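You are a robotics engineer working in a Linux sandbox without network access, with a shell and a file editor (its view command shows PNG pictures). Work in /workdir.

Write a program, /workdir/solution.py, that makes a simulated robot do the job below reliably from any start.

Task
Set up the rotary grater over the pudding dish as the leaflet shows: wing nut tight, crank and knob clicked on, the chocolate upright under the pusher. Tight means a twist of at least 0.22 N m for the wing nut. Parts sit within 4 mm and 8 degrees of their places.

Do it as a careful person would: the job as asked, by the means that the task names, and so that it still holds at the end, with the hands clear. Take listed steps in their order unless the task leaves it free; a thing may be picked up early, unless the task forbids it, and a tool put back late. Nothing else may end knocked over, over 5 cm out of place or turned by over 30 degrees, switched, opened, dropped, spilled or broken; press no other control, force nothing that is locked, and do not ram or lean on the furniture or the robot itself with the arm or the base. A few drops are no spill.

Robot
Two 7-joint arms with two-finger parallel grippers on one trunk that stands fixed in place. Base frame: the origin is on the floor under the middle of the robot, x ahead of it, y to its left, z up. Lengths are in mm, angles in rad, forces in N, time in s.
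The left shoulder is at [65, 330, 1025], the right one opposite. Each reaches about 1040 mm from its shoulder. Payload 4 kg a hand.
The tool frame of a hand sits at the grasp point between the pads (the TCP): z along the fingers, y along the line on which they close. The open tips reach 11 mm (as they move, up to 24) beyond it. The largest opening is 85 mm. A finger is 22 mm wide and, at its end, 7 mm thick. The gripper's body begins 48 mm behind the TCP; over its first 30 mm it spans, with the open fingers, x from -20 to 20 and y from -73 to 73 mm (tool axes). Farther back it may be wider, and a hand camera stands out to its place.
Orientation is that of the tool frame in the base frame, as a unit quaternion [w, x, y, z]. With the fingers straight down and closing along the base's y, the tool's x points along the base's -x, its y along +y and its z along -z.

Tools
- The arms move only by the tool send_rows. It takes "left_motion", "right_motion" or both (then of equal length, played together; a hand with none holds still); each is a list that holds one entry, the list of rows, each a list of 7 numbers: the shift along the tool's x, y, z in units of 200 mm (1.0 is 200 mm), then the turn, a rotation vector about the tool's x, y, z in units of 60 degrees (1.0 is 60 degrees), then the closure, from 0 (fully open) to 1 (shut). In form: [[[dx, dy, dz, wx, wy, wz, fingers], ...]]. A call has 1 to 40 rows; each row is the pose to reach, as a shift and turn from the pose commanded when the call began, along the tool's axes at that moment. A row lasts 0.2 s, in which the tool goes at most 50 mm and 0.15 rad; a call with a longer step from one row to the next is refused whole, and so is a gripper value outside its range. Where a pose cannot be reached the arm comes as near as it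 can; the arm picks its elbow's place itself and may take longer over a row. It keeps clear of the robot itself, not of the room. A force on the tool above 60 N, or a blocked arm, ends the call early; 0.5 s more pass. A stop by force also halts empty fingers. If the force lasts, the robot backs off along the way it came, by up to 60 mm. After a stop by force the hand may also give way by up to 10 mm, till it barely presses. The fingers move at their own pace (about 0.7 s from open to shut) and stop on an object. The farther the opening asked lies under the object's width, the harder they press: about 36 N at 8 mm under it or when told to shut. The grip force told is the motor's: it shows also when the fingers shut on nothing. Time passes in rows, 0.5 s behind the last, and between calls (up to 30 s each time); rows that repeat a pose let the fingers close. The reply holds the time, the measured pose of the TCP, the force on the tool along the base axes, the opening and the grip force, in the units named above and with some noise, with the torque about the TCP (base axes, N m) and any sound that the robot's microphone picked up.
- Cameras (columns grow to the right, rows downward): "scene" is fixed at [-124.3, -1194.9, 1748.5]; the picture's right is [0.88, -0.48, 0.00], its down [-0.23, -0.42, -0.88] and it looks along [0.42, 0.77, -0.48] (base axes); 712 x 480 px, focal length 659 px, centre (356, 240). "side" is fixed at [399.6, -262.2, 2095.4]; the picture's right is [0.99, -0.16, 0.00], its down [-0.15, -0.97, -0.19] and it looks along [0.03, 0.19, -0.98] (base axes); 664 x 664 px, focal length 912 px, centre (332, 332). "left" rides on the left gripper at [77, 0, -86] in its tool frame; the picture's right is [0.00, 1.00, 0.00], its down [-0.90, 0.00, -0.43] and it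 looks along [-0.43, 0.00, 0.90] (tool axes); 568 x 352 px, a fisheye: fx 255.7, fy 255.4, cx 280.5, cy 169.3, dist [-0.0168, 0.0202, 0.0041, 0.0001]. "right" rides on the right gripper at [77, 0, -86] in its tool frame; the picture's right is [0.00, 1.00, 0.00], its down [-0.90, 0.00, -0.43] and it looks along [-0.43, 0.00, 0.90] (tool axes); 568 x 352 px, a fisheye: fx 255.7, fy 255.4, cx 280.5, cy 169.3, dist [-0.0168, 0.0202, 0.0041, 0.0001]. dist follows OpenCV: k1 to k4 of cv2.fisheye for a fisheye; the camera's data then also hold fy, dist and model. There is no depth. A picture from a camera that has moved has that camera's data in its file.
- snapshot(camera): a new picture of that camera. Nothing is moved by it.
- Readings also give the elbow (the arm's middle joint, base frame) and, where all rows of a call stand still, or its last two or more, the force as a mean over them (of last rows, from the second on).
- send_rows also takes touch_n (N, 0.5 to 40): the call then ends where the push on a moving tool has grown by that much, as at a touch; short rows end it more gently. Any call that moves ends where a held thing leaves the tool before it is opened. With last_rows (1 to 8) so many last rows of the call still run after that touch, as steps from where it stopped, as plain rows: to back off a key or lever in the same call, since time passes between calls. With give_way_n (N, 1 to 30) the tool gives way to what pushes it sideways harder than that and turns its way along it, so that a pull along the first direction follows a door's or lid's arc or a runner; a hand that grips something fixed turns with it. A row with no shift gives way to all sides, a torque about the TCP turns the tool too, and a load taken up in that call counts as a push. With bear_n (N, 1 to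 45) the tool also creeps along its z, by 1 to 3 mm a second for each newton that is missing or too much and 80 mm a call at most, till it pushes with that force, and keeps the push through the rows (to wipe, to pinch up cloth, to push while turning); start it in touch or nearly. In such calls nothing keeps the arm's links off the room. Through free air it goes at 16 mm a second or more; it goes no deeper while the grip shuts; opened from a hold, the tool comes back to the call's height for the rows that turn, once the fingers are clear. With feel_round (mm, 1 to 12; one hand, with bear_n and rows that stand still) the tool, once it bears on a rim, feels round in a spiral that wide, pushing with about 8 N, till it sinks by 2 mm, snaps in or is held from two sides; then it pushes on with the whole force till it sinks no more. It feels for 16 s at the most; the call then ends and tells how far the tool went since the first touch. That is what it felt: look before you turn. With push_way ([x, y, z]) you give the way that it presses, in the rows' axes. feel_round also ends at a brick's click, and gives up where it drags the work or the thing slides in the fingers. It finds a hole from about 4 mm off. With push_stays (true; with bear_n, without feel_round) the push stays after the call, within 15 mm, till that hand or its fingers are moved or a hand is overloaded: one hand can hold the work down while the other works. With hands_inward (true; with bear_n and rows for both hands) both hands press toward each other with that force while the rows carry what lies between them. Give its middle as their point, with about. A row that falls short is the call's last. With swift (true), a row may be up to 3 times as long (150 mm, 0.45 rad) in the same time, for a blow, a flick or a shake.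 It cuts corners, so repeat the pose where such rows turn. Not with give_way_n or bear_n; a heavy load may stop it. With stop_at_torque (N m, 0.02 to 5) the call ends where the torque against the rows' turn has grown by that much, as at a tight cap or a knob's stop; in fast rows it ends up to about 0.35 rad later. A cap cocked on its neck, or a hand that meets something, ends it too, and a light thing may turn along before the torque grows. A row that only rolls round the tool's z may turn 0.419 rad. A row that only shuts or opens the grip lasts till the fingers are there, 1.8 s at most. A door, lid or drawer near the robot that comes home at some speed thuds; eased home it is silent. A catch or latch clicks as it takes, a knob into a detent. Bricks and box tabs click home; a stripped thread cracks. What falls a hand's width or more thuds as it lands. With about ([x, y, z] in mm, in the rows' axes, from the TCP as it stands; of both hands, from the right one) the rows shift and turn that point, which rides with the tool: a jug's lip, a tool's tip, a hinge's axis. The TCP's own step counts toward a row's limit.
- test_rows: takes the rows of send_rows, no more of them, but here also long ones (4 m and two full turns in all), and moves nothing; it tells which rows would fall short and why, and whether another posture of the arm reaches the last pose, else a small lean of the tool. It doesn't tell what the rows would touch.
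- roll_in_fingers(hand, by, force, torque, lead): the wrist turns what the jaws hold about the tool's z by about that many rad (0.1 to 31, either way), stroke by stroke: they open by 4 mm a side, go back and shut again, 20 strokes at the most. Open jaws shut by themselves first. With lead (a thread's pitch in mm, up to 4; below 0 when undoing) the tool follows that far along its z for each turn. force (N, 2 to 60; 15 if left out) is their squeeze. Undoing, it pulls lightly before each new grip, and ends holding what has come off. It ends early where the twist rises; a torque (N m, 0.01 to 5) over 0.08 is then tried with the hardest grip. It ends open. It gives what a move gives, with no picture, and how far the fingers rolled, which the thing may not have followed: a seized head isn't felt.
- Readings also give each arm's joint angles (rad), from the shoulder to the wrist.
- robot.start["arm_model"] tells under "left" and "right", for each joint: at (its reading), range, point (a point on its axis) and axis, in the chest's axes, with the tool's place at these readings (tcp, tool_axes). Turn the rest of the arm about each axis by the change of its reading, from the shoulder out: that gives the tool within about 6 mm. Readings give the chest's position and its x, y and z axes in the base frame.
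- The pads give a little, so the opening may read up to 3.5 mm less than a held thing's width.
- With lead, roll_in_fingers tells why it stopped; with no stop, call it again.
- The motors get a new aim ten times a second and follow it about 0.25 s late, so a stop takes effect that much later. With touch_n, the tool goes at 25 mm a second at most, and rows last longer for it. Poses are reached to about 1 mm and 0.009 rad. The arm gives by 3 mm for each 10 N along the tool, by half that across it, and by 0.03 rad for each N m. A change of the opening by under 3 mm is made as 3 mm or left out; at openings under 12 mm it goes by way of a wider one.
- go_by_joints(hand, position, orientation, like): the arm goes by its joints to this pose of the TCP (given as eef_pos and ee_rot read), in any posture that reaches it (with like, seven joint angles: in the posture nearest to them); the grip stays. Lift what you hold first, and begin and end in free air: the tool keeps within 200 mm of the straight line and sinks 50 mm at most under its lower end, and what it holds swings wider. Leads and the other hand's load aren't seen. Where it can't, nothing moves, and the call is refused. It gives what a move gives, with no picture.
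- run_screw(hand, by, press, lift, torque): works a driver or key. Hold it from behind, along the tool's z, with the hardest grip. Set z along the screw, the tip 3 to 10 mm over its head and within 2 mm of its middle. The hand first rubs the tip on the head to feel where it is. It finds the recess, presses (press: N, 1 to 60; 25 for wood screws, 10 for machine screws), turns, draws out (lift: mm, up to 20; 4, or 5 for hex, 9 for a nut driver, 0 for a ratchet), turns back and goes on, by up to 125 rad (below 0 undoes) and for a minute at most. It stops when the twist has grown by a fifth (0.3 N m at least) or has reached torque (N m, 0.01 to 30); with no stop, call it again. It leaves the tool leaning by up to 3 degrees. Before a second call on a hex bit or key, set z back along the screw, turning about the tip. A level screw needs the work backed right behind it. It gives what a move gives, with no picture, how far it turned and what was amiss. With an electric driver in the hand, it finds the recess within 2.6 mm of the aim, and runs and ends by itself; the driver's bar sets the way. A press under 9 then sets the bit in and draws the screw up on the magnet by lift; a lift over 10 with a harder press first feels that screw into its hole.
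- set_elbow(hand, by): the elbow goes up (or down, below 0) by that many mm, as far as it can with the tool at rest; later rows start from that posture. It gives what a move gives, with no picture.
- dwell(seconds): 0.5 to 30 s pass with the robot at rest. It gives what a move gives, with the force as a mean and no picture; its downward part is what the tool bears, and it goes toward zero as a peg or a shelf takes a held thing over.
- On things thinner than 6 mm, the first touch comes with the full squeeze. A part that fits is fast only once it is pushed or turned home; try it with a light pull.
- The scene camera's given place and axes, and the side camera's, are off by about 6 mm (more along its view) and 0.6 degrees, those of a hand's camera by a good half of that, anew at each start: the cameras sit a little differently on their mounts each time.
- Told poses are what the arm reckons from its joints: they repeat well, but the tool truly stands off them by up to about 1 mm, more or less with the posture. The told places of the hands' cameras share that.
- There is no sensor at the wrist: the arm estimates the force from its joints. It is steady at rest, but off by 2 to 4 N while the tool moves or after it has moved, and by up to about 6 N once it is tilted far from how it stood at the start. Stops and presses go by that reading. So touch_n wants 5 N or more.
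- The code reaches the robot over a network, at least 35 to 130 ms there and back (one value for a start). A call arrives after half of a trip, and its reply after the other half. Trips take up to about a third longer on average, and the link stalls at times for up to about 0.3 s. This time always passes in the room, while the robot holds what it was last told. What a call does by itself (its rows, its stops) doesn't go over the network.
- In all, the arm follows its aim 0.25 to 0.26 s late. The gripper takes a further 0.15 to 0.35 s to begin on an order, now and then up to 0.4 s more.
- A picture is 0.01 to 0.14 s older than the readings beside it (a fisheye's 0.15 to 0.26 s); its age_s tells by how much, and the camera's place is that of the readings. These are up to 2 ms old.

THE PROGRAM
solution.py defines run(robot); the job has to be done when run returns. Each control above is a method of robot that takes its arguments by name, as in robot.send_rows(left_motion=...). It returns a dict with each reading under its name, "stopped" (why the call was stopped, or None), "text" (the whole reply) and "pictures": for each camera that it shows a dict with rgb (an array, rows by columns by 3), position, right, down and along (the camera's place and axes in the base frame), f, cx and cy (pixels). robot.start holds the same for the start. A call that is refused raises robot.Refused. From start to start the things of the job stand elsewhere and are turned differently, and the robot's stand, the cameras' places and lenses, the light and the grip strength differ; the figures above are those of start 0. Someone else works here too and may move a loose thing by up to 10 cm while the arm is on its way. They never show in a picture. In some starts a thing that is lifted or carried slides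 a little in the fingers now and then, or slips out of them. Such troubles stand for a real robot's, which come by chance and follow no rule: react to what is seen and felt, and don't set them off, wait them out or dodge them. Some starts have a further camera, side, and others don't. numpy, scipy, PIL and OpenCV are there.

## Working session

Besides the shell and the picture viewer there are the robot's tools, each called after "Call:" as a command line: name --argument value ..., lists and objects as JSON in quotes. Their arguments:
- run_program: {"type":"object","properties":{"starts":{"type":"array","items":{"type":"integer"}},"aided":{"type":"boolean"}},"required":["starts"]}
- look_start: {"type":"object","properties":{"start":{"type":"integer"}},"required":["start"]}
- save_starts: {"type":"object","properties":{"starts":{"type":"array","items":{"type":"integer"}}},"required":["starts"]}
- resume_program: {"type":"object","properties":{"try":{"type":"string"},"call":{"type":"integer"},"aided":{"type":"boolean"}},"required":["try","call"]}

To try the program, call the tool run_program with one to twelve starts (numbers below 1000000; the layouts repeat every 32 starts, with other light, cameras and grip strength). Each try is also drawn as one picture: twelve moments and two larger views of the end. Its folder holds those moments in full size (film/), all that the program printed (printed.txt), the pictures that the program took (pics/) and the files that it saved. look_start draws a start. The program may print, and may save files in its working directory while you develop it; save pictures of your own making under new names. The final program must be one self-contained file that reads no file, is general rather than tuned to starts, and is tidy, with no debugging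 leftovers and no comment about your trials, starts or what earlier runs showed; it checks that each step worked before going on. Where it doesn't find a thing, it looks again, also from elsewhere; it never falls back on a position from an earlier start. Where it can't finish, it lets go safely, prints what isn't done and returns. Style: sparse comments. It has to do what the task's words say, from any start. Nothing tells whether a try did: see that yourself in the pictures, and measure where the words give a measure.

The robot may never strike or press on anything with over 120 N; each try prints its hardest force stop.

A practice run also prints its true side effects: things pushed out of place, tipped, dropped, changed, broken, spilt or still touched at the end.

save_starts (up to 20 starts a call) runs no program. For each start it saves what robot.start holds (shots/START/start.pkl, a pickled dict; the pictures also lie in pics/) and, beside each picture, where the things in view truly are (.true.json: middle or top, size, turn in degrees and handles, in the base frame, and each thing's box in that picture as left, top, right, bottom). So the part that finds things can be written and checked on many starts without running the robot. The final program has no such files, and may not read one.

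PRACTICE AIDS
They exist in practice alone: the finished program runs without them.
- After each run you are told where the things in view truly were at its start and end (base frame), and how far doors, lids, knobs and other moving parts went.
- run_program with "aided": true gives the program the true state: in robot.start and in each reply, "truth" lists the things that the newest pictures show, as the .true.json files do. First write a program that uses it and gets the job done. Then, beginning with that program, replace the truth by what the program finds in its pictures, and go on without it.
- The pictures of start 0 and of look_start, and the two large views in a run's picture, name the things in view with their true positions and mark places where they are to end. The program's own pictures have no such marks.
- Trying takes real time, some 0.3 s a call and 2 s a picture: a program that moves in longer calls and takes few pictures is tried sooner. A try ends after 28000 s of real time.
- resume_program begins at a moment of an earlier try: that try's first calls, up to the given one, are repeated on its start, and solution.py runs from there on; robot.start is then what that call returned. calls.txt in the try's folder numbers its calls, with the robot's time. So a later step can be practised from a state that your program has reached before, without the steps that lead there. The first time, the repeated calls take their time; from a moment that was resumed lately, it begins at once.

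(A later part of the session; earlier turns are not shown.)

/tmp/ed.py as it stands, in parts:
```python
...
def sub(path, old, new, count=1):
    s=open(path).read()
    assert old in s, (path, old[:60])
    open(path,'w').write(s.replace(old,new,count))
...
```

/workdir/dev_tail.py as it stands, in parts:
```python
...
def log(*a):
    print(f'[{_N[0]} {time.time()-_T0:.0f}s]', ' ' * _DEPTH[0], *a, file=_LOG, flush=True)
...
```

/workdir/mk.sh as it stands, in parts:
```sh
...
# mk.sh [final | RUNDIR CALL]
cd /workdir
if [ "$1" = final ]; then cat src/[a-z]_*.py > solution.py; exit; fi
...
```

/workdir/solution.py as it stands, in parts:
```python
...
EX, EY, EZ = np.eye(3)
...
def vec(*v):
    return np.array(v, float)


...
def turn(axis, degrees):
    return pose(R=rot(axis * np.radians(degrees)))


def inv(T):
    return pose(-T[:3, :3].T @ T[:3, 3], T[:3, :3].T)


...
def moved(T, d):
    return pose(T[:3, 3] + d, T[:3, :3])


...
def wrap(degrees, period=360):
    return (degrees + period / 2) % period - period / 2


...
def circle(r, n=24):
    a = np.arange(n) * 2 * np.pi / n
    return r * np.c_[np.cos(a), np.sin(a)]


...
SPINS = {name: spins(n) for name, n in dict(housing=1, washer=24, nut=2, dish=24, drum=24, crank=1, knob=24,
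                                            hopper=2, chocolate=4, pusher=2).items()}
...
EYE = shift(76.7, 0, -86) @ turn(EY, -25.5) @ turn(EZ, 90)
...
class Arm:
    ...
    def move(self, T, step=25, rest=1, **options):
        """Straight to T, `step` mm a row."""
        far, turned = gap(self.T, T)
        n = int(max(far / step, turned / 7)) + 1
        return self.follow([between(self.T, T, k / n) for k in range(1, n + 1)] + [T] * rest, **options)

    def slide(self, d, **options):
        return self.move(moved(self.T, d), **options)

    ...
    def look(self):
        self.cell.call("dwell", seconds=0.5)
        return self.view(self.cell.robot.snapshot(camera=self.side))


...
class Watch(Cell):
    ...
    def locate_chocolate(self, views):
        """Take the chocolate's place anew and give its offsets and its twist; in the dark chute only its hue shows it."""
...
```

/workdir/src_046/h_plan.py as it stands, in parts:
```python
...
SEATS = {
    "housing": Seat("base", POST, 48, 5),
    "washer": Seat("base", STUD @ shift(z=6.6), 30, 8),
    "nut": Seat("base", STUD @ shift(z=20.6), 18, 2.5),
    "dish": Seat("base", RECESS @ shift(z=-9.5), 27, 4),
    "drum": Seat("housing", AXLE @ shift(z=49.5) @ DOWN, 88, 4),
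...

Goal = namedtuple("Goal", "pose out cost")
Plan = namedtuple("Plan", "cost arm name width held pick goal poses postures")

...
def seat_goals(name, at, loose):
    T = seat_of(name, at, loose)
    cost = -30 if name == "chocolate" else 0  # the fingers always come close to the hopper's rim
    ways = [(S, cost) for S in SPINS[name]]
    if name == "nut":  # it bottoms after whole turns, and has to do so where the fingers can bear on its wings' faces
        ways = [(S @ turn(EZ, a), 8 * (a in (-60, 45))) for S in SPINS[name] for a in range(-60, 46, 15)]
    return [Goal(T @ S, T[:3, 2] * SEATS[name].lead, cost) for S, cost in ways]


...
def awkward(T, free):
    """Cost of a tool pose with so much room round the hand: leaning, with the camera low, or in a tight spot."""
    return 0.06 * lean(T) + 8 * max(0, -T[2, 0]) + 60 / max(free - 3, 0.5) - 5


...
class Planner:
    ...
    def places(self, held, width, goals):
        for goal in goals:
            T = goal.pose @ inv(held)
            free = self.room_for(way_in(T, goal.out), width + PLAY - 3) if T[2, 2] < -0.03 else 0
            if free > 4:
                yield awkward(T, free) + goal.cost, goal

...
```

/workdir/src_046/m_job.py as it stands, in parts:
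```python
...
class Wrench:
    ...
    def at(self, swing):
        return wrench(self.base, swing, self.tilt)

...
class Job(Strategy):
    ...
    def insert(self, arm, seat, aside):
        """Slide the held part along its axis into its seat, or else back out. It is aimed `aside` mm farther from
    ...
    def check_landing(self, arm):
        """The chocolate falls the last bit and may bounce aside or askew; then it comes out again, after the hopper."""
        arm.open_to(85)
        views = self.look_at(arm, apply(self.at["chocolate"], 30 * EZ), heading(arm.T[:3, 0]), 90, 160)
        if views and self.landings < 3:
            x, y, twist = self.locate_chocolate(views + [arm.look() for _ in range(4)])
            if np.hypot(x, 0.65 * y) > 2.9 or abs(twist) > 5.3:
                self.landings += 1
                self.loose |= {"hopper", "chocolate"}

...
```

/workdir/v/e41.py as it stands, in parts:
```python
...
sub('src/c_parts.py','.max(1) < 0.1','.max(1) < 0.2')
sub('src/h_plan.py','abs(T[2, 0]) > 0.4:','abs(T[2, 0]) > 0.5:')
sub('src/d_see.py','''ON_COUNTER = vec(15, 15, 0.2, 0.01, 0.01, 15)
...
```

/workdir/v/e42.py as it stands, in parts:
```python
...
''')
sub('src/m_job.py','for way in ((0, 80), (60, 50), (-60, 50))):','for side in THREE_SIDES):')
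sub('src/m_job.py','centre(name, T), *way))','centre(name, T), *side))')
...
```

```bash
cd /workdir && cat ed.py | head -20; ./py - <<'EOF'
import sys; sys.path.insert(0,'/workdir')
from ed import sub, method
sub('src/h_plan.py','''Goal = namedtuple("Goal", "pose out cost")
''','''# a pose for the part, its way out, a cost, and a line along which the fingers should not close, as long as that costs
Goal = namedtuple("Goal", "pose out cost shunned", defaults=[np.zeros(3)])
''')
sub('src/h_plan.py','''    cost = -30 if name == "chocolate" else 0  # the fingers always come close to the hopper's rim
    ways = [(S, cost) for S in SPINS[name]]
''','''    if name == "chocolate":  # the fingers always come close to the hopper's rim; let go across the drum, it lands askew
        return [Goal(T @ S, T[:3, 2] * SEATS[name].lead, -30, 20 * T[:3, 1]) for S in SPINS[name]]
    ways = [(S, 0) for S in SPINS[name]]
''')
sub('src/h_plan.py','yield awkward(T, free) + goal.cost, goal','yield awkward(T, free) + goal.cost + abs(goal.shunned @ T[:3, 1]), goal')
sub('src/m_job.py','''        if views and self.landings < 3:
            x, y, twist = self.locate_chocolate(views + [arm.look() for _ in range(4)])
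''','''        if views and self.landings < 5:
            for T in [moved(arm.T, vec(*d, 0)) for d in circle(16, 8)]:  # seen from all round, only its top stays sharp
                arm.move(T, touch_n=12)
                views.append(arm.look())
            x, y, twist = self.locate_chocolate(views)
''')
EOF
cat > exp_land.py <<'EOF'

_rng = np.random.default_rng(int(time.time() * 1000) % 100000)
_insert1 = Job.insert
def _insert(self, arm, seat, aside):
    if arm.holds == 'chocolate' and self.landings < 3:
        tw, dx = _rng.uniform(-10, 10), _rng.uniform(-2.2, 2.2)
        log('JITTER', tw, dx)
        seat = moved(seat, dx * self.at['housing'][:3, 0]) @ turn(EZ, tw)
    return _insert1(self, arm, seat, aside)
Job.insert = _insert
_loc1 = Job.locate_chocolate
def _loc(self, views):
    arm = self.busy; at = dict(self.at); more = []
    mid = moved(views[0].told @ inv(EYE), -27 * EZ)
    for d in circle(14, 8):
        arm.move(moved(mid, vec(*d, 0)), touch_n=12); more.append(arm.look())
    arm.slide(27 * EZ)
    t = self.robot.truth
    with open('ch.pkl', 'ab') as o: pickle.dump(dict(at=at, mount=arm.mount, far=[(v.pic, v.screen) for v in views], near=[(v.pic, v.screen) for v in more], truth=t, landing=self.landings), o)
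    r = _loc1(self, views)
    if 'chocolate' in t: print('landing', np.round(r, 1), 'true', (vec(*t['chocolate']['centre']) - t['hopper']['centre']) @ at['housing'][:3, :3], wrap(t['chocolate']['yaw'] - t['hopper']['yaw'], 90))
    return (9, 0, 0) if self.landings < 3 else r
Job.locate_chocolate = _loc
EOF
./mk.sh && cat exp_land.py >> solution.py && timeout 500 ./py dry.py 21 2>&1 | tail -25
```

```text
import re
def sub(path, old, new, count=1):
    s=open(path).read()
    assert old in s, (path, old[:60])
    open(path,'w').write(s.replace(old,new,count))
def method(path, name, new):
    s=open(path).read()
    m=re.search(r'^( *)def '+name+r'\(.*?(?=\n\n+(?:\1| {0,4})(?:def |class |@|#|[A-Z_]+ ?[,=])|\Z)', s, re.S|re.M)
    i=m.start(); ind=m.group(1)
    lines=s[i:].split('\n'); k=1
    while k<len(lines) and (not lines[k].strip() or lines[k].startswith(ind+' ')): k+=1
    while not lines[k-1].strip(): k-=1
    open(path,'w').write(s[:i]+new.strip('\n')+'\n'+'\n'.join(lines[k:]))
== 21 33s 286 houL | wasL | nutL | tightR40 | disL | druL | craR | knob r c38 w24 lean 22/25 | hopR | choR | pusR []
```

Call:
run_program --starts '[85,91,29,1,6,20,11,24,13,16,3,27]' --aided true

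```text
start 85: the program ran to its end; ended at 1941 s after 1117 calls; force stops 0; side effects: none; picture: runs/049_start85/film.png
truly, at the start (base frame, mm): grater base middle [475.0, 1.0, 927.0], turned -100.0 degrees; grater housing middle [506.0, 171.0, 965.0], turned -111.0 degrees; thick washer middle [570.0, -137.0, 904.0], turned -120.0 degrees; pudding dish middle [657.0, 196.0, 918.0], turned -7.0 degrees; grater drum middle [654.0, 90.0, 929.0], turned -104.0 degrees; grater hopper middle [623.0, -203.0, 920.0], turned -41.0 degrees; chocolate chunk middle [484.0, -152.0, 915.0], turned -36.0 degrees; grater pusher middle [424.0, -153.0, 928.0], turned 160.0 degrees; wing nut middle [413.0, 209.0, 909.0], turned -174.0 degrees; grater crank middle [663.0, -92.0, 915.0], turned 94.0 degrees; crank knob middle [589.0, -67.0, 912.0], turned -137.0 degrees; drum rest middle [654.0, 93.0, 906.0], turned -96.0 degrees; small burner cap middle [569.0, -402.0, 931.0], turned -90.0 degrees; small burner crown middle [569.0, -402.0, 923.0], turned -90.0 degrees; pan support middle [569.0, -402.0, 931.0], turned -90.0 degrees; front left knob middle [443.0, -474.0, 921.0], turned to 0.0 degrees (shut 0.0, open 160.0)
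truly, at the end (base frame, mm): grater base middle [474.0, 1.0, 927.0], turned -101.0 degrees; grater housing middle [462.0, -29.0, 983.0], turned -101.0 degrees; thick washer middle [427.0, -21.0, 929.0], turned 155.0 degrees; pudding dish middle [496.0, 35.0, 927.0], turned -160.0 degrees; grater drum middle [484.0, -32.0, 1007.0], turned 170.0 degrees; grater hopper middle [484.0, -30.0, 1057.0], turned -100.0 degrees; chocolate chunk middle [486.0, -31.0, 1045.0], turned -101.0 degrees; grater pusher middle [485.0, -30.0, 1088.0], turned -100.0 degrees; wing nut middle [427.0, -21.0, 942.0], turned 27.0 degrees; grater crank middle [474.0, -78.0, 984.0], turned 174.0 degrees; crank knob middle [470.0, -90.0, 956.0], turned 169.0 degrees; fridge door middle [311.0, 581.0, 1262.0], turned to 0.0 degrees (shut 0.0, open 112.0); oven mode dial middle [335.0, -379.0, 808.0], turned to 0.0 degrees (shut 0.0, open 270.0); front left knob middle [443.0, -474.0, 921.0], turned to 0.0 degrees (shut 0.0, open 160.0); back left knob middle [443.0, -527.0, 921.0], turned to 0.0 degrees (shut 0.0, open 160.0)
truly, parts that move: front left knob turns from 0 (shut) to 160 (open) degrees: 0 at the start, 0 to 0 on the way, 0 at the end; oven mode dial turns from 0 (shut) to 270 (open) degrees: 0 at the start, 0 to 0 on the way, 0 at the end; fridge door turns from 0 (shut) to 112 (open) degrees: 0 at the start, 0 to 0 on the way, 0 at the end; back left knob turns from 0 (shut) to 160 (open) degrees: 0 at the start, 0 to 0 on the way, 0 at the end; top left drawer unit drawer slides from 0 (shut) to 470 (open) mm: 0 at the start, 0 to 0 on the way, 0 at the end; second left drawer unit drawer slides from 0 (shut) to 470 (open) mm: 0 at the start, 0 to 0 on the way, 0 at the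 end
landing [-4.1  2.4  3.1] true [ -3.3   1.4 -13. ] 0.0
landing [-0.5  2.   0.1] true [ -1.2   0.8 -13. ] -2.0
landing [-0.2  3.   4. ] true [ -0.2   1.  -12. ] 4.0
landing [1.  1.5 0.1] true [  0.8   1.2 -12. ] -1.0
the grater is set up
summary turns6.18 set_down:pusher choc[-4.1  2.4  3.1] set_down:hopper set_down:chocolate choc[-0.5  2.   0.1] set_down:hopper set_down:chocolate choc[-0.2  3.   4. ] set_down:hopper set_down:chocolate choc[1.  1.5 0.1]
calls 1112 real 2034 loose set()

start 91: the program ran to its end; ended at 1857 s after 1211 calls; force stops 0; side effects: none; picture: runs/049_start91/film.png
truly, at the start (base frame, mm): grater base middle [549.0, 18.0, 927.0], turned -90.0 degrees; grater housing middle [486.0, 220.0, 965.0], turned 110.0 degrees; thick washer middle [422.0, 51.0, 904.0], turned 99.0 degrees; pudding dish middle [646.0, 215.0, 918.0], turned 154.0 degrees; grater drum middle [705.0, 92.0, 929.0], turned -82.0 degrees; grater hopper middle [670.0, -47.0, 920.0], turned -153.0 degrees; chocolate chunk middle [475.0, -136.0, 915.0], turned -172.0 degrees; grater pusher middle [446.0, -21.0, 928.0], turned 166.0 degrees; wing nut middle [494.0, 141.0, 909.0], turned 6.0 degrees; grater crank middle [643.0, -216.0, 915.0], turned -163.0 degrees; crank knob middle [580.0, -113.0, 912.0], turned 121.0 degrees; small burner cap middle [619.0, -402.0, 931.0], turned -90.0 degrees; front left knob middle [493.0, -474.0, 921.0], turned to 0.0 degrees (shut 0.0, open 160.0); small burner crown middle [619.0, -402.0, 923.0], turned -90.0 degrees; pan support middle [619.0, -402.0, 931.0], turned -90.0 degrees; oven mode dial middle [385.0, -379.0, 808.0], turned to 0.0 degrees (shut 0.0, open 270.0)
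truly, at the end (base frame, mm): grater base middle [549.0, 17.0, 927.0], turned -89.0 degrees; grater housing middle [543.0, -15.0, 983.0], turned -89.0 degrees; thick washer middle [507.0, -13.0, 929.0], turned 86.0 degrees; pudding dish middle [564.0, 55.0, 927.0], turned 23.0 degrees; grater drum middle [565.0, -13.0, 1007.0], turned -150.0 degrees; grater hopper middle [565.0, -12.0, 1057.0], turned -89.0 degrees; chocolate chunk middle [564.0, -11.0, 1045.0], turned -179.0 degrees; grater pusher middle [563.0, -12.0, 1088.0], turned 91.0 degrees; wing nut middle [507.0, -13.0, 942.0], turned -10.0 degrees; grater crank middle [566.0, -61.0, 983.0], turned -19.0 degrees; crank knob middle [567.0, -73.0, 956.0], turned -180.0 degrees; fridge door middle [361.0, 581.0, 1262.0], turned to 0.0 degrees (shut 0.0, open 112.0); oven mode dial middle [385.0, -379.0, 808.0], turned to 0.0 degrees (shut 0.0, open 270.0); front left knob middle [493.0, -474.0, 921.0], turned to 0.0 degrees (shut 0.0, open 160.0)
truly, parts that move: front left knob turns from 0 (shut) to 160 (open) degrees: 0 at the start, 0 to 0 on the way, 0 at the end; oven mode dial turns from 0 (shut) to 270 (open) degrees: 0 at the start, 0 to 0 on the way, 0 at the end; back left knob turns from 0 (shut) to 160 (open) degrees: 0 at the start, 0 to 0 on the way, 0 at the end; fridge door turns from 0 (shut) to 112 (open) degrees: 0 at the start, 0 to 0 on the way, 0 at the end; top left drawer unit drawer slides from 0 (shut) to 470 (open) mm: 0 at the start, 0 to 0 on the way, 0 at the end; second left drawer unit drawer slides from 0 (shut) to 470 (open) mm: 0 at the start, 0 to 0 on the way, 0 at the end
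landing [-0.1 -1.  -6.4] true [ -0.  -1. -12.] -8.0
landing [-0.6 -3.  -1.4] true [ -0.  -1. -12.] 0.0
landing [ 3.1 -2.4  2.3] true [  3.  -1. -12.] 4.0
landing [ 1.1 -3.  -5.8] true [  2.  -1. -12.] -4.0
landing [-1.1 -3.  -0.9] true [ -1.  -2. -13.] 0.0
the grater is set up
summary turns6.19 choc[-0.1 -1.  -6.4] set_down:hopper set_down:chocolate choc[-0.6 -3.  -1.4] set_down:hopper set_down:chocolate choc[ 3.1 -2.4  2.3] set_down:hopper set_down:chocolate choc[ 1.1 -3.  -5.8] set_down:hopper set_down:chocolate choc[-1.1 -3.  -0.9]
calls 1211 real 1969 loose set()

start 29: the program ran to its end; ended at 1842 s after 1137 calls; force stops 0; side effects: none; picture: runs/049_start29/film.png
truly, at the start (base frame, mm): grater base middle [476.0, -101.0, 927.0], turned -75.0 degrees; grater housing middle [400.0, 78.0, 965.0], turned -15.0 degrees; thick washer middle [519.0, 104.0, 904.0], turned 51.0 degrees; pudding dish middle [629.0, 111.0, 918.0], turned -87.0 degrees; grater drum middle [624.0, -38.0, 929.0], turned -127.0 degrees; grater hopper middle [618.0, -276.0, 920.0], turned 116.0 degrees; chocolate chunk middle [529.0, 42.0, 915.0], turned 142.0 degrees; grater pusher middle [695.0, -328.0, 928.0], turned 38.0 degrees; wing nut middle [478.0, -266.0, 909.0], turned -42.0 degrees; grater crank middle [555.0, -323.0, 915.0], turned 99.0 degrees; crank knob middle [610.0, -131.0, 912.0], turned -61.0 degrees; fridge door middle [311.0, 481.0, 1262.0], turned to 0.0 degrees (shut 0.0, open 112.0)
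truly, at the end (base frame, mm): grater base middle [475.0, -101.0, 927.0], turned -75.0 degrees; grater housing middle [477.0, -134.0, 983.0], turned -75.0 degrees; thick washer middle [442.0, -141.0, 929.0], turned -12.0 degrees; pudding dish middle [480.0, -61.0, 927.0], turned 167.0 degrees; grater drum middle [498.0, -127.0, 1007.0], turned 15.0 degrees; grater hopper middle [497.0, -126.0, 1057.0], turned 105.0 degrees; chocolate chunk middle [496.0, -126.0, 1045.0], turned 105.0 degrees; grater pusher middle [496.0, -126.0, 1088.0], turned 105.0 degrees; wing nut middle [442.0, -141.0, 942.0], turned -124.0 degrees; grater crank middle [511.0, -172.0, 984.0], turned 10.0 degrees; crank knob middle [516.0, -184.0, 956.0], turned -165.0 degrees; fridge door middle [311.0, 481.0, 1262.0], turned to 0.0 degrees (shut 0.0, open 112.0); oven mode dial middle [335.0, -479.0, 808.0], turned to 0.0 degrees (shut 0.0, open 270.0)
truly, parts that move: fridge door turns from 0 (shut) to 112 (open) degrees: 0 at the start, 0 to 0 on the way, 0 at the end; oven mode dial turns from 0 (shut) to 270 (open) degrees: 0 at the start, 0 to 0 on the way, 0 at the end; top left drawer unit drawer slides from 0 (shut) to 470 (open) mm: 0 at the start, 0 to 0 on the way, 0 at the end; front left knob turns from 0 (shut) to 160 (open) degrees: 0 at the start, 0 to 0 on the way, 0 at the end; second left drawer unit drawer slides from 0 (shut) to 470 (open) mm: 0 at the start, 0 to 0 on the way, 0 at the end; back left knob turns from 0 (shut) to 160 (open) degrees: 0 at the start, 0 to 0 on the way, 0 at the end
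trying again: the knob can't be seen where expected
landing [-1.6 -2.4 -3.1] true [ -2.2  -0.4 -13. ] -1.0
landing [-1.1 -0.8 -7.9] true [ -2.2  -0.4 -12. ] -10.0
landing [ 0.8 -1.6 -5.2] true [  0.7  -1.2 -13. ] -7.0
landing [ 0.5 -2.  -0.4] true [ -0.3  -1.  -13. ] 0.0
the grater is set up
summary turns6.16 set_down:crank find_missing set_down:knob choc[-1.6 -2.4 -3.1] set_down:hopper set_down:chocolate choc[-1.1 -0.8 -7.9] set_down:hopper set_down:chocolate choc[ 0.8 -1.6 -5.2] set_down:hopper set_down:chocolate choc[ 0.5 -2.  -0.4]
calls 1137 real 1987 loose set()

start 1: the program ran to its end; ended at 1962 s after 1273 calls; force stops 0; side effects: none; picture: runs/049_start1/film.png
truly, at the start (base frame, mm): grater base middle [531.0, -82.0, 927.0], turned -91.0 degrees; grater housing middle [563.0, 81.0, 965.0], turned 48.0 degrees; thick washer middle [477.0, -281.0, 904.0], turned -147.0 degrees; pudding dish middle [702.0, 102.0, 918.0], turned -101.0 degrees; grater drum middle [664.0, -49.0, 929.0], turned -90.0 degrees; grater hopper middle [645.0, -147.0, 920.0], turned 70.0 degrees; chocolate chunk middle [674.0, -219.0, 915.0], turned -178.0 degrees; grater pusher middle [728.0, -201.0, 928.0], turned 89.0 degrees; wing nut middle [471.0, 58.0, 909.0], turned 73.0 degrees; grater crank middle [584.0, -249.0, 915.0], turned 64.0 degrees; crank knob middle [422.0, -60.0, 912.0], turned 93.0 degrees; drum rest middle [663.0, -46.0, 906.0], turned -81.0 degrees; small burner cap middle [619.0, -502.0, 931.0], turned -90.0 degrees; oven mode dial middle [385.0, -479.0, 808.0], turned to 0.0 degrees (shut 0.0, open 270.0); small burner crown middle [619.0, -502.0, 923.0], turned -90.0 degrees; pan support middle [619.0, -502.0, 931.0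], turned -90.0 degrees
truly, at the end (base frame, mm): grater base middle [528.0, -82.0, 927.0], turned -93.0 degrees; grater housing middle [520.0, -115.0, 983.0], turned -93.0 degrees; thick washer middle [484.0, -111.0, 929.0], turned 136.0 degrees; pudding dish middle [545.0, -46.0, 927.0], turned 129.0 degrees; grater drum middle [542.0, -115.0, 1007.0], turned -89.0 degrees; grater hopper middle [543.0, -113.0, 1057.0], turned 87.0 degrees; chocolate chunk middle [543.0, -115.0, 1045.0], turned 179.0 degrees; grater pusher middle [544.0, -113.0, 1088.0], turned 87.0 degrees; wing nut middle [484.0, -110.0, 942.0], turned -18.0 degrees; grater crank middle [539.0, -162.0, 983.0], turned -170.0 degrees; crank knob middle [538.0, -174.0, 956.0], turned 177.0 degrees; fridge door middle [361.0, 481.0, 1262.0], turned to 0.0 degrees (shut 0.0, open 112.0)
truly, parts that move: oven mode dial turns from 0 (shut) to 270 (open) degrees: 0 at the start, 0 to 0 on the way, 0 at the end; front left knob turns from 0 (shut) to 160 (open) degrees: 0 at the start, 0 to 0 on the way, 0 at the end; fridge door turns from 0 (shut) to 112 (open) degrees: 0 at the start, 0 to 0 on the way, 0 at the end; top left drawer unit drawer slides from 0 (shut) to 470 (open) mm: 0 at the start, 0 to 0 on the way, 0 at the end; second left drawer unit drawer slides from 0 (shut) to 470 (open) mm: 0 at the start, 0 to 0 on the way, 0 at the end; back left knob turns from 0 (shut) to 160 (open) degrees: 0 at the start, 0 to 0 on the way, 0 at the end
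trying again: the crank can't be seen where expected
landing [-3.   1.4  0.7] true [ -3.1   1.9 -13. ] 1.0
landing [1.5 1.5 0.4] true [  2.    1.1 -13. ] 0.0
landing [-1.4  0.7 -5.6] true [ -1.   1. -12.] -7.0
landing [-2.6 -0.5 -9.4] true [ -2.    0.9 -12. ] -13.0
landing [ 1.6 -1.9  3.6] true [  2.1  -1.9 -12. ] 2.0
the grater is set up
summary set_down:hopper turns6.19 find_missing choc[-3.   1.4  0.7] set_down:hopper set_down:chocolate choc[1.5 1.5 0.4] set_down:hopper set_down:chocolate choc[-1.4  0.7 -5.6] set_down:hopper set_down:chocolate choc[-2.6 -0.5 -9.4] set_down:hopper set_down:chocolate choc[ 1.6 -1.9  3.6]
calls 1273 real 2119 loose set()

start 6: the program ran to its end; ended at 1696 s after 1045 calls; force stops 0; side effects: none; picture: runs/049_start6/film.png
truly, at the start (base frame, mm): grater base middle [629.0, 56.0, 927.0], turned -87.0 degrees; grater housing middle [544.0, 227.0, 965.0], turned 20.0 degrees; thick washer middle [496.0, 124.0, 904.0], turned 143.0 degrees; pudding dish middle [719.0, 252.0, 918.0], turned -114.0 degrees; grater drum middle [768.0, 137.0, 929.0], turned -90.0 degrees; grater hopper middle [745.0, -9.0, 920.0], turned 6.0 degrees; chocolate chunk middle [509.0, -80.0, 915.0], turned -177.0 degrees; grater pusher middle [520.0, 55.0, 928.0], turned 53.0 degrees; wing nut middle [640.0, 237.0, 909.0], turned -25.0 degrees; grater crank middle [671.0, -143.0, 915.0], turned 88.0 degrees; crank knob middle [560.0, -75.0, 912.0], turned 90.0 degrees; fridge door middle [411.0, 631.0, 1262.0], turned to 0.0 degrees (shut 0.0, open 112.0); oven mode dial middle [435.0, -329.0, 808.0], turned to 0.0 degrees (shut 0.0, open 270.0)
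truly, at the end (base frame, mm): grater base middle [630.0, 58.0, 927.0], turned -89.0 degrees; grater housing middle [624.0, 26.0, 983.0], turned -89.0 degrees; thick washer middle [588.0, 27.0, 929.0], turned 109.0 degrees; pudding dish middle [645.0, 95.0, 927.0], turned 110.0 degrees; grater drum middle [646.0, 28.0, 1007.0], turned -178.0 degrees; grater hopper middle [646.0, 28.0, 1057.0], turned -89.0 degrees; chocolate chunk middle [646.0, 28.0, 1045.0], turned 179.0 degrees; grater pusher middle [647.0, 27.0, 1088.0], turned 91.0 degrees; wing nut middle [588.0, 27.0, 942.0], turned 147.0 degrees; grater crank middle [646.0, -20.0, 984.0], turned -166.0 degrees; crank knob middle [646.0, -32.0, 956.0], turned -179.0 degrees; fridge door middle [411.0, 631.0, 1262.0], turned to 0.0 degrees (shut 0.0, open 112.0); oven mode dial middle [435.0, -329.0, 808.0], turned to 0.0 degrees (shut 0.0, open 270.0)
truly, parts that move: fridge door turns from 0 (shut) to 112 (open) degrees: 0 at the start, 0 to 0 on the way, 0 at the end; oven mode dial turns from 0 (shut) to 270 (open) degrees: 0 at the start, 0 to 0 on the way, 0 at the end; top left drawer unit drawer slides from 0 (shut) to 470 (open) mm: 0 at the start, 0 to 0 on the way, 0 at the end; front left knob turns from 0 (shut) to 160 (open) degrees: 0 at the start, 0 to 0 on the way, 0 at the end; back left knob turns from 0 (shut) to 160 (open) degrees: 0 at the start, 0 to 0 on the way, 0 at the end; second left drawer unit drawer slides from 0 (shut) to 470 (open) mm: 0 at the start, 0 to 0 on the way, 0 at the end
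landing [-2.  -0.4  9.3] true [ -0.  -0. -11.] 12.0
landing [ 0.   0.5 -1.3] true [ -0.  -0. -12.] -1.0
landing [ 3.5 -0.   7.1] true [  3.  -0. -12.] 10.0
landing [ 1.   2.  -0.4] true [ -0.  -1. -12.] 0.0
the grater is set up
summary set_down:hopper turns6.38 choc[-2.  -0.4  9.3] set_down:hopper set_down:chocolate choc[ 0.   0.5 -1.3] set_down:hopper set_down:chocolate choc[ 3.5 -0.   7.1] set_down:hopper set_down:chocolate choc[ 1.   2.  -0.4]
calls 1045 real 1843 loose set()

start 20: the program ran to its end; ended at 1649 s after 1056 calls; force stops 0; side effects: none; picture: runs/049_start20/film.png
truly, at the start (base frame, mm): grater base middle [551.0, 105.0, 927.0], turned -87.0 degrees; grater housing middle [553.0, 275.0, 965.0], turned -134.0 degrees; thick washer middle [440.0, 150.0, 904.0], turned 81.0 degrees; pudding dish middle [680.0, 308.0, 918.0], turned -95.0 degrees; grater drum middle [695.0, 199.0, 929.0], turned -85.0 degrees; grater hopper middle [482.0, -53.0, 920.0], turned -129.0 degrees; chocolate chunk middle [608.0, -128.0, 915.0], turned -54.0 degrees; grater pusher middle [702.0, -54.0, 928.0], turned 73.0 degrees; wing nut middle [580.0, -31.0, 909.0], turned -134.0 degrees; grater crank middle [671.0, 27.0, 915.0], turned 123.0 degrees; crank knob middle [447.0, 63.0, 912.0], turned -17.0 degrees; front left knob middle [493.0, -374.0, 921.0], turned to 0.0 degrees (shut 0.0, open 160.0); oven mode dial middle [385.0, -279.0, 808.0], turned to 0.0 degrees (shut 0.0, open 270.0); small burner cap middle [619.0, -302.0, 931.0], turned -90.0 degrees; small burner crown middle [619.0, -302.0, 923.0], turned -90.0 degrees; pan support middle [619.0, -302.0, 931.0], turned -90.0 degrees
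truly, at the end (base frame, mm): grater base middle [551.0, 109.0, 927.0], turned -92.0 degrees; grater housing middle [543.0, 77.0, 983.0], turned -92.0 degrees; thick washer middle [507.0, 81.0, 929.0], turned 122.0 degrees; pudding dish middle [567.0, 146.0, 927.0], turned 131.0 degrees; grater drum middle [565.0, 78.0, 1007.0], turned -2.0 degrees; grater hopper middle [565.0, 79.0, 1057.0], turned -92.0 degrees; chocolate chunk middle [563.0, 80.0, 1044.0], turned -2.0 degrees; grater pusher middle [563.0, 80.0, 1087.0], turned 88.0 degrees; wing nut middle [508.0, 80.0, 942.0], turned 149.0 degrees; grater crank middle [563.0, 31.0, 984.0], turned -179.0 degrees; crank knob middle [561.0, 19.0, 956.0], turned 178.0 degrees; oven mode dial middle [385.0, -279.0, 808.0], turned to 0.0 degrees (shut 0.0, open 270.0); front left knob middle [493.0, -374.0, 921.0], turned to 0.0 degrees (shut 0.0, open 160.0); back left knob middle [493.0, -427.0, 921.0], turned to 0.0 degrees (shut 0.0, open 160.0); fridge door middle [361.0, 681.0, 1262.0], turned to 0.0 degrees (shut 0.0, open 112.0)
truly, parts that move: front left knob turns from 0 (shut) to 160 (open) degrees: 0 at the start, 0 to 0 on the way, 0 at the end; oven mode dial turns from 0 (shut) to 270 (open) degrees: 0 at the start, 0 to 0 on the way, 0 at the end; back left knob turns from 0 (shut) to 160 (open) degrees: 0 at the start, 0 to 0 on the way, 0 at the end; top left drawer unit drawer slides from 0 (shut) to 470 (open) mm: 0 at the start, 0 to 0 on the way, 0 at the end; fridge door turns from 0 (shut) to 112 (open) degrees: 0 at the start, 0 to 0 on the way, 0 at the end; second left drawer unit drawer slides from 0 (shut) to 470 (open) mm: 0 at the start, 0 to 0 on the way, 0 at the end
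landing [-0.4 -2.   2.5] true [ -1.  -1. -13.] 4.0
landing [-1.7 -2.4 -2.8] true [ -1.  -1. -13.] -1.0
trying again: the hopper can't be seen where expected
landing [ 0.4 -1.5 -3. ] true [  0.  -1. -13.] -3.0
landing [-0.6 -2.  -2. ] true [ -0.9  -2.  -13. ] 0.0
the grater is set up
summary turns6.21 choc[-0.4 -2.   2.5] set_down:hopper set_down:chocolate choc[-1.7 -2.4 -2.8] set_down:hopper set_down:chocolate find_missing choc[ 0.4 -1.5 -3. ] set_down:hopper set_down:chocolate choc[-0.6 -2.  -2. ]
calls 1056 real 1765 loose set()

start 11: the program ran to its end; ended at 2497 s after 1272 calls; force stops 0; side effects: none; picture: runs/049_start11/film.png
truly, at the start (base frame, mm): grater base middle [487.0, 20.0, 927.0], turned -89.0 degrees; grater housing middle [392.0, 191.0, 965.0], turned -164.0 degrees; thick washer middle [674.0, 123.0, 904.0], turned -155.0 degrees; pudding dish middle [662.0, 211.0, 918.0], turned -166.0 degrees; grater drum middle [658.0, 40.0, 929.0], turned -64.0 degrees; grater hopper middle [461.0, -177.0, 920.0], turned -97.0 degrees; chocolate chunk middle [559.0, -149.0, 915.0], turned 116.0 degrees; grater pusher middle [642.0, -129.0, 928.0], turned 104.0 degrees; wing nut middle [406.0, -153.0, 909.0], turned 86.0 degrees; grater crank middle [601.0, -199.0, 915.0], turned -178.0 degrees; crank knob middle [585.0, -73.0, 912.0], turned 90.0 degrees; drum rest middle [656.0, 42.0, 906.0], turned -56.0 degrees; small burner cap middle [569.0, -402.0, 931.0], turned -90.0 degrees; small burner crown middle [569.0, -402.0, 923.0], turned -90.0 degrees; pan support middle [569.0, -402.0, 931.0], turned -90.0 degrees
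truly, at the end (base frame, mm): grater base middle [487.0, 22.0, 927.0], turned -91.0 degrees; grater housing middle [479.0, -10.0, 983.0], turned -91.0 degrees; thick washer middle [444.0, -8.0, 929.0], turned 170.0 degrees; pudding dish middle [503.0, 59.0, 927.0], turned 66.0 degrees; grater drum middle [501.0, -9.0, 1007.0], turned -94.0 degrees; grater hopper middle [425.0, -146.0, 921.0], turned -90.0 degrees; chocolate chunk middle [499.0, -11.0, 1044.0], turned 87.0 degrees; grater pusher middle [642.0, -129.0, 928.0], turned 104.0 degrees; wing nut middle [444.0, -7.0, 942.0], turned -21.0 degrees; grater crank middle [501.0, -57.0, 983.0], turned -11.0 degrees; crank knob middle [502.0, -69.0, 956.0], turned -1.0 degrees; top left drawer unit drawer middle [578.0, 8.0, 780.0], slid to 0.0 (shut 0.0, open 470.0); oven mode dial middle [335.0, -379.0, 808.0], turned to 0.0 degrees (shut 0.0, open 270.0); drum rest middle [656.0, 42.0, 906.0], turned -55.0 degrees; fridge door middle [311.0, 581.0, 1262.0], turned to 0.0 degrees (shut 0.0, open 112.0); small burner cap middle [569.0, -402.0, 931.0], turned -90.0 degrees
truly, parts that move: oven mode dial turns from 0 (shut) to 270 (open) degrees: 0 at the start, 0 to 0 on the way, 0 at the end; front left knob turns from 0 (shut) to 160 (open) degrees: 0 at the start, 0 to 0 on the way, 0 at the end; back left knob turns from 0 (shut) to 160 (open) degrees: 0 at the start, 0 to 0 on the way, 0 at the end; top left drawer unit drawer slides from 0 (shut) to 470 (open) mm: 0 at the start, 0 to 0 on the way, 0 at the end; fridge door turns from 0 (shut) to 112 (open) degrees: 0 at the start, 0 to 0 on the way, 0 at the end; second left drawer unit drawer slides from 0 (shut) to 470 (open) mm: 0 at the start,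 0 to 0 on the way, 0 at the end
trying again: the housing has slipped out of the fingers
trying again: the knob can't be seen where expected
trying again: the knob has slipped out of the fingers
landing [-0.   0.5  1.8] true [  1.  -1. -12.] 4.0
landing [-1.  -2.5 -0.1] true [ -1.  -2. -13.] 0.0
trying again: the fingers have missed the chocolate
trying again: the fingers have missed the chocolate
trying again: the hopper has slipped out of the fingers
trying again: the hopper doesn't go in
CAP
summary turns6.38 find_missing find_missing set_down:knob choc[-0.   0.5  1.8] set_down:hopper set_down:chocolate choc[-1.  -2.5 -0.1] set_down:hopper set_down:chocolate find_missing set_down:chocolate find_missing find_missing set_down:hopper
calls 1272 real 2574 loose {'pusher', 'chocolate', 'hopper'}

start 24: the program ran to its end; ended at 1927 s after 1223 calls; force stops 0; side effects: none; picture: runs/049_start24/film.png
truly, at the start (base frame, mm): grater base middle [549.0, 68.0, 927.0], turned -90.0 degrees; grater housing middle [512.0, 248.0, 965.0], turned -83.0 degrees; thick washer middle [437.0, 171.0, 904.0], turned 41.0 degrees; pudding dish middle [695.0, 262.0, 918.0], turned 21.0 degrees; grater drum middle [719.0, 146.0, 929.0], turned -101.0 degrees; grater hopper middle [719.0, -72.0, 920.0], turned 1.0 degrees; chocolate chunk middle [612.0, -165.0, 915.0], turned -15.0 degrees; grater pusher middle [674.0, 37.0, 928.0], turned 38.0 degrees; wing nut middle [608.0, -105.0, 909.0], turned 0.0 degrees; grater crank middle [494.0, -71.0, 915.0], turned -18.0 degrees; crank knob middle [600.0, 198.0, 912.0], turned -73.0 degrees; small burner cap middle [619.0, -352.0, 931.0], turned -90.0 degrees; front left knob middle [493.0, -424.0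, 921.0], turned to 0.0 degrees (shut 0.0, open 160.0); small burner crown middle [619.0, -352.0, 923.0], turned -90.0 degrees; pan support middle [619.0, -352.0, 931.0], turned -90.0 degrees; oven mode dial middle [385.0, -329.0, 808.0], turned to 0.0 degrees (shut 0.0, open 270.0)
truly, at the end (base frame, mm): grater base middle [548.0, 68.0, 927.0], turned -91.0 degrees; grater housing middle [542.0, 35.0, 983.0], turned -90.0 degrees; thick washer middle [506.0, 38.0, 929.0], turned 6.0 degrees; pudding dish middle [565.0, 105.0, 927.0], turned -126.0 degrees; grater drum middle [564.0, 37.0, 1007.0], turned -117.0 degrees; grater hopper middle [564.0, 38.0, 1057.0], turned 89.0 degrees; chocolate chunk middle [561.0, 39.0, 1045.0], turned -1.0 degrees; grater pusher middle [563.0, 39.0, 1088.0], turned 89.0 degrees; wing nut middle [506.0, 38.0, 942.0], turned -11.0 degrees; grater crank middle [565.0, -10.0, 984.0], turned -6.0 degrees; crank knob middle [567.0, -23.0, 956.0], turned 179.0 degrees; fridge door middle [361.0, 631.0, 1262.0], turned to 0.0 degrees (shut 0.0, open 112.0); oven mode dial middle [385.0, -329.0, 808.0], turned to 0.0 degrees (shut 0.0, open 270.0); front left knob middle [493.0, -424.0, 921.0], turned to 0.0 degrees (shut 0.0, open 160.0); back left knob middle [493.0, -477.0, 921.0], turned to 0.0 degrees (shut 0.0, open 160.0)
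truly, parts that move: front left knob turns from 0 (shut) to 160 (open) degrees: 0 at the start, 0 to 0 on the way, 0 at the end; oven mode dial turns from 0 (shut) to 270 (open) degrees: 0 at the start, 0 to 0 on the way, 0 at the end; back left knob turns from 0 (shut) to 160 (open) degrees: 0 at the start, 0 to 0 on the way, 0 at the end; fridge door turns from 0 (shut) to 112 (open) degrees: 0 at the start, 0 to 0 on the way, 0 at the end; top left drawer unit drawer slides from 0 (shut) to 470 (open) mm: 0 at the start, 0 to 0 on the way, 0 at the end; second left drawer unit drawer slides from 0 (shut) to 470 (open) mm: 0 at the start, 0 to 0 on the way, 0 at the end
landing [-2.1 -1.4 -2.4] true [ -2.  -0. -12.] -3.0
landing [1.5 1.5 1. ] true [  0.9   3.  -12. ] 0.0
landing [-4.   0.9  1.9] true [ -4.    1.9 -12. ] 2.0
landing [-0.5  0.5  5.4] true [ -1.   1. -12.] 5.0
landing [-1.  -2.  -0.6] true [ -0.9  -3.  -12. ] 0.0
the grater is set up
summary turns6.19 set_down:knob choc[-2.1 -1.4 -2.4] set_down:hopper set_down:chocolate choc[1.5 1.5 1. ] set_down:hopper set_down:chocolate choc[-4.   0.9  1.9] set_down:hopper set_down:chocolate choc[-0.5  0.5  5.4] set_down:hopper set_down:chocolate choc[-1.  -2.  -0.6]
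calls 1216 real 2074 loose set()

start 13: the program ran to its end; ended at 1841 s after 1109 calls; force stops 0; side effects: none; picture: runs/049_start13/film.png
truly, at the start (base frame, mm): grater base middle [499.0, 18.0, 927.0], turned -90.0 degrees; grater housing middle [474.0, 184.0, 965.0], turned -146.0 degrees; thick washer middle [615.0, 1.0, 904.0], turned 94.0 degrees; pudding dish middle [635.0, 208.0, 918.0], turned -90.0 degrees; grater drum middle [612.0, 106.0, 929.0], turned -103.0 degrees; grater hopper middle [558.0, -125.0, 920.0], turned 176.0 degrees; chocolate chunk middle [681.0, 135.0, 915.0], turned 13.0 degrees; grater pusher middle [656.0, -119.0, 928.0], turned 114.0 degrees; wing nut middle [557.0, 223.0, 909.0], turned -97.0 degrees; grater crank middle [464.0, -190.0, 915.0], turned 90.0 degrees; crank knob middle [513.0, -209.0, 912.0], turned 137.0 degrees; fridge door middle [311.0, 581.0, 1262.0], turned to 0.0 degrees (shut 0.0, open 112.0); small burner cap middle [569.0, -402.0, 931.0], turned -90.0 degrees; small burner crown middle [569.0, -402.0, 923.0], turned -90.0 degrees; pan support middle [569.0, -402.0, 931.0], turned -90.0 degrees; front left knob middle [443.0, -474.0, 921.0], turned to 0.0 degrees (shut 0.0, open 160.0)
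truly, at the end (base frame, mm): grater base middle [497.0, 17.0, 927.0], turned -90.0 degrees; grater housing middle [491.0, -15.0, 983.0], turned -90.0 degrees; thick washer middle [456.0, -13.0, 929.0], turned -2.0 degrees; pudding dish middle [513.0, 55.0, 927.0], turned 141.0 degrees; grater drum middle [513.0, -14.0, 1007.0], turned 0.0 degrees; grater hopper middle [513.0, -12.0, 1057.0], turned -90.0 degrees; chocolate chunk middle [511.0, -12.0, 1045.0], turned 0.0 degrees; grater pusher middle [511.0, -12.0, 1088.0], turned 90.0 degrees; wing nut middle [455.0, -13.0, 942.0], turned 143.0 degrees; grater crank middle [515.0, -61.0, 984.0], turned -7.0 degrees; crank knob middle [516.0, -73.0, 956.0], turned -180.0 degrees; fridge door middle [311.0, 581.0, 1262.0], turned to 0.0 degrees (shut 0.0, open 112.0); oven mode dial middle [335.0, -379.0, 808.0], turned to 0.0 degrees (shut 0.0, open 270.0); front left knob middle [443.0, -474.0, 921.0], turned to 0.0 degrees (shut 0.0, open 160.0); back left knob middle [443.0, -527.0, 921.0], turned to 0.0 degrees (shut 0.0, open 160.0)
truly, parts that move: fridge door turns from 0 (shut) to 112 (open) degrees: 0 at the start, 0 to 0 on the way, 0 at the end; front left knob turns from 0 (shut) to 160 (open) degrees: 0 at the start, 0 to 0 on the way, 0 at the end; oven mode dial turns from 0 (shut) to 270 (open) degrees: 0 at the start, 0 to 0 on the way, 0 at the end; back left knob turns from 0 (shut) to 160 (open) degrees: 0 at the start, 0 to 0 on the way, 0 at the end; top left drawer unit drawer slides from 0 (shut) to 470 (open) mm: 0 at the start, 0 to 0 on the way, 0 at the end; second left drawer unit drawer slides from 0 (shut) to 470 (open) mm: 0 at the start, 0 to 0 on the way, 0 at the end
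trying again: the wing nut isn't tight yet
trying again: the knob can't be seen where expected
landing [ 1.  -2.   1.1] true [  1.  -2. -13.] 1.0
landing [ 0.6 -0.9  6.6] true [  1.  -0. -12.] 7.0
landing [ 0.4 -0.6 -7.6] true [  1.  -0. -12.] -8.0
landing [-0.  -2.  -0.9] true [ -0.  -1. -13.] 0.0
the grater is set up
summary set_down:drum turns6.16 find_missing choc[ 1.  -2.   1.1] set_down:hopper set_down:chocolate choc[ 0.6 -0.9  6.6] set_down:hopper set_down:chocolate choc[ 0.4 -0.6 -7.6] set_down:hopper set_down:chocolate choc[-0.  -2.  -0.9]
calls 1109 real 1959 loose set()

start 16: the program ran to its end; ended at 1683 s after 1082 calls; force stops 0; side effects: none; picture: runs/049_start16/film.png
truly, at the start (base frame, mm): grater base middle [475.0, 16.0, 927.0], turned -94.0 degrees; grater housing middle [518.0, 191.0, 965.0], turned 33.0 degrees; thick washer middle [436.0, 212.0, 904.0], turned 157.0 degrees; pudding dish middle [650.0, 212.0, 918.0], turned -81.0 degrees; grater drum middle [635.0, 96.0, 929.0], turned -85.0 degrees; grater hopper middle [391.0, -147.0, 920.0], turned -94.0 degrees; chocolate chunk middle [620.0, -7.0, 915.0], turned -128.0 degrees; grater pusher middle [585.0, -185.0, 928.0], turned -116.0 degrees; wing nut middle [451.0, -223.0, 909.0], turned -171.0 degrees; grater crank middle [649.0, -72.0, 915.0], turned 158.0 degrees; crank knob middle [526.0, -123.0, 912.0], turned 153.0 degrees; small burner cap middle [569.0, -402.0, 931.0], turned -90.0 degrees; small burner crown middle [569.0, -402.0, 923.0], turned -90.0 degrees; pan support middle [569.0, -402.0, 931.0], turned -90.0 degrees; front left knob middle [443.0, -474.0, 921.0], turned to 0.0 degrees (shut 0.0, open 160.0); oven mode dial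 middle [335.0, -379.0, 808.0], turned to 0.0 degrees (shut 0.0, open 270.0)
truly, at the end (base frame, mm): grater base middle [474.0, 17.0, 927.0], turned -97.0 degrees; grater housing middle [464.0, -15.0, 983.0], turned -96.0 degrees; thick washer middle [429.0, -9.0, 929.0], turned -164.0 degrees; pudding dish middle [493.0, 52.0, 927.0], turned 118.0 degrees; grater drum middle [486.0, -16.0, 1007.0], turned -7.0 degrees; grater hopper middle [486.0, -14.0, 1057.0], turned -96.0 degrees; chocolate chunk middle [484.0, -15.0, 1045.0], turned -94.0 degrees; grater pusher middle [485.0, -13.0, 1088.0], turned -97.0 degrees; wing nut middle [429.0, -8.0, 942.0], turned -165.0 degrees; grater crank middle [481.0, -63.0, 984.0], turned -30.0 degrees; crank knob middle [480.0, -75.0, 956.0], turned 169.0 degrees; fridge door middle [311.0, 581.0, 1262.0], turned to 0.0 degrees (shut 0.0, open 112.0); oven mode dial middle [335.0, -379.0, 808.0], turned to 0.0 degrees (shut 0.0, open 270.0); front left knob middle [443.0, -474.0, 921.0], turned to 0.0 degrees (shut 0.0, open 160.0); back left knob middle [443.0, -527.0, 921.0], turned to 0.0 degrees (shut 0.0, open 160.0)
truly, parts that move: front left knob turns from 0 (shut) to 160 (open) degrees: 0 at the start, 0 to 0 on the way, 0 at the end; oven mode dial turns from 0 (shut) to 270 (open) degrees: 0 at the start, 0 to 0 on the way, 0 at the end; fridge door turns from 0 (shut) to 112 (open) degrees: 0 at the start, 0 to 0 on the way, 0 at the end; back left knob turns from 0 (shut) to 160 (open) degrees: 0 at the start, 0 to 0 on the way, 0 at the end; top left drawer unit drawer slides from 0 (shut) to 470 (open) mm: 0 at the start, 0 to 0 on the way, 0 at the end; second left drawer unit drawer slides from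 0 (shut) to 470 (open) mm: 0 at the start, 0 to 0 on the way, 0 at the end
landing [ 2.4 -1.3 -5.3] true [  3.1  -0.7 -12. ] -6.0
landing [-2. -2.  1.] true [ -1.9  -1.2 -13. ] -1.0
landing [ 0.5 -0.5 -3. ] true [  0.9   1.1 -12. ] -4.0
landing [ 0.5 -2.   1.6] true [  1.2  -1.9 -12. ] 2.0
the grater is set up
summary turns6.25 set_down:crank choc[ 2.4 -1.3 -5.3] set_down:hopper set_down:chocolate choc[-2. -2.  1.] set_down:hopper set_down:chocolate choc[ 0.5 -0.5 -3. ] set_down:hopper set_down:chocolate choc[ 0.5 -2.   1.6]
calls 1079 real 1826 loose set()

start 3: the program ran to its end; ended at 1736 s after 1053 calls; force stops 0; side effects: none; picture: runs/049_start3/film.png
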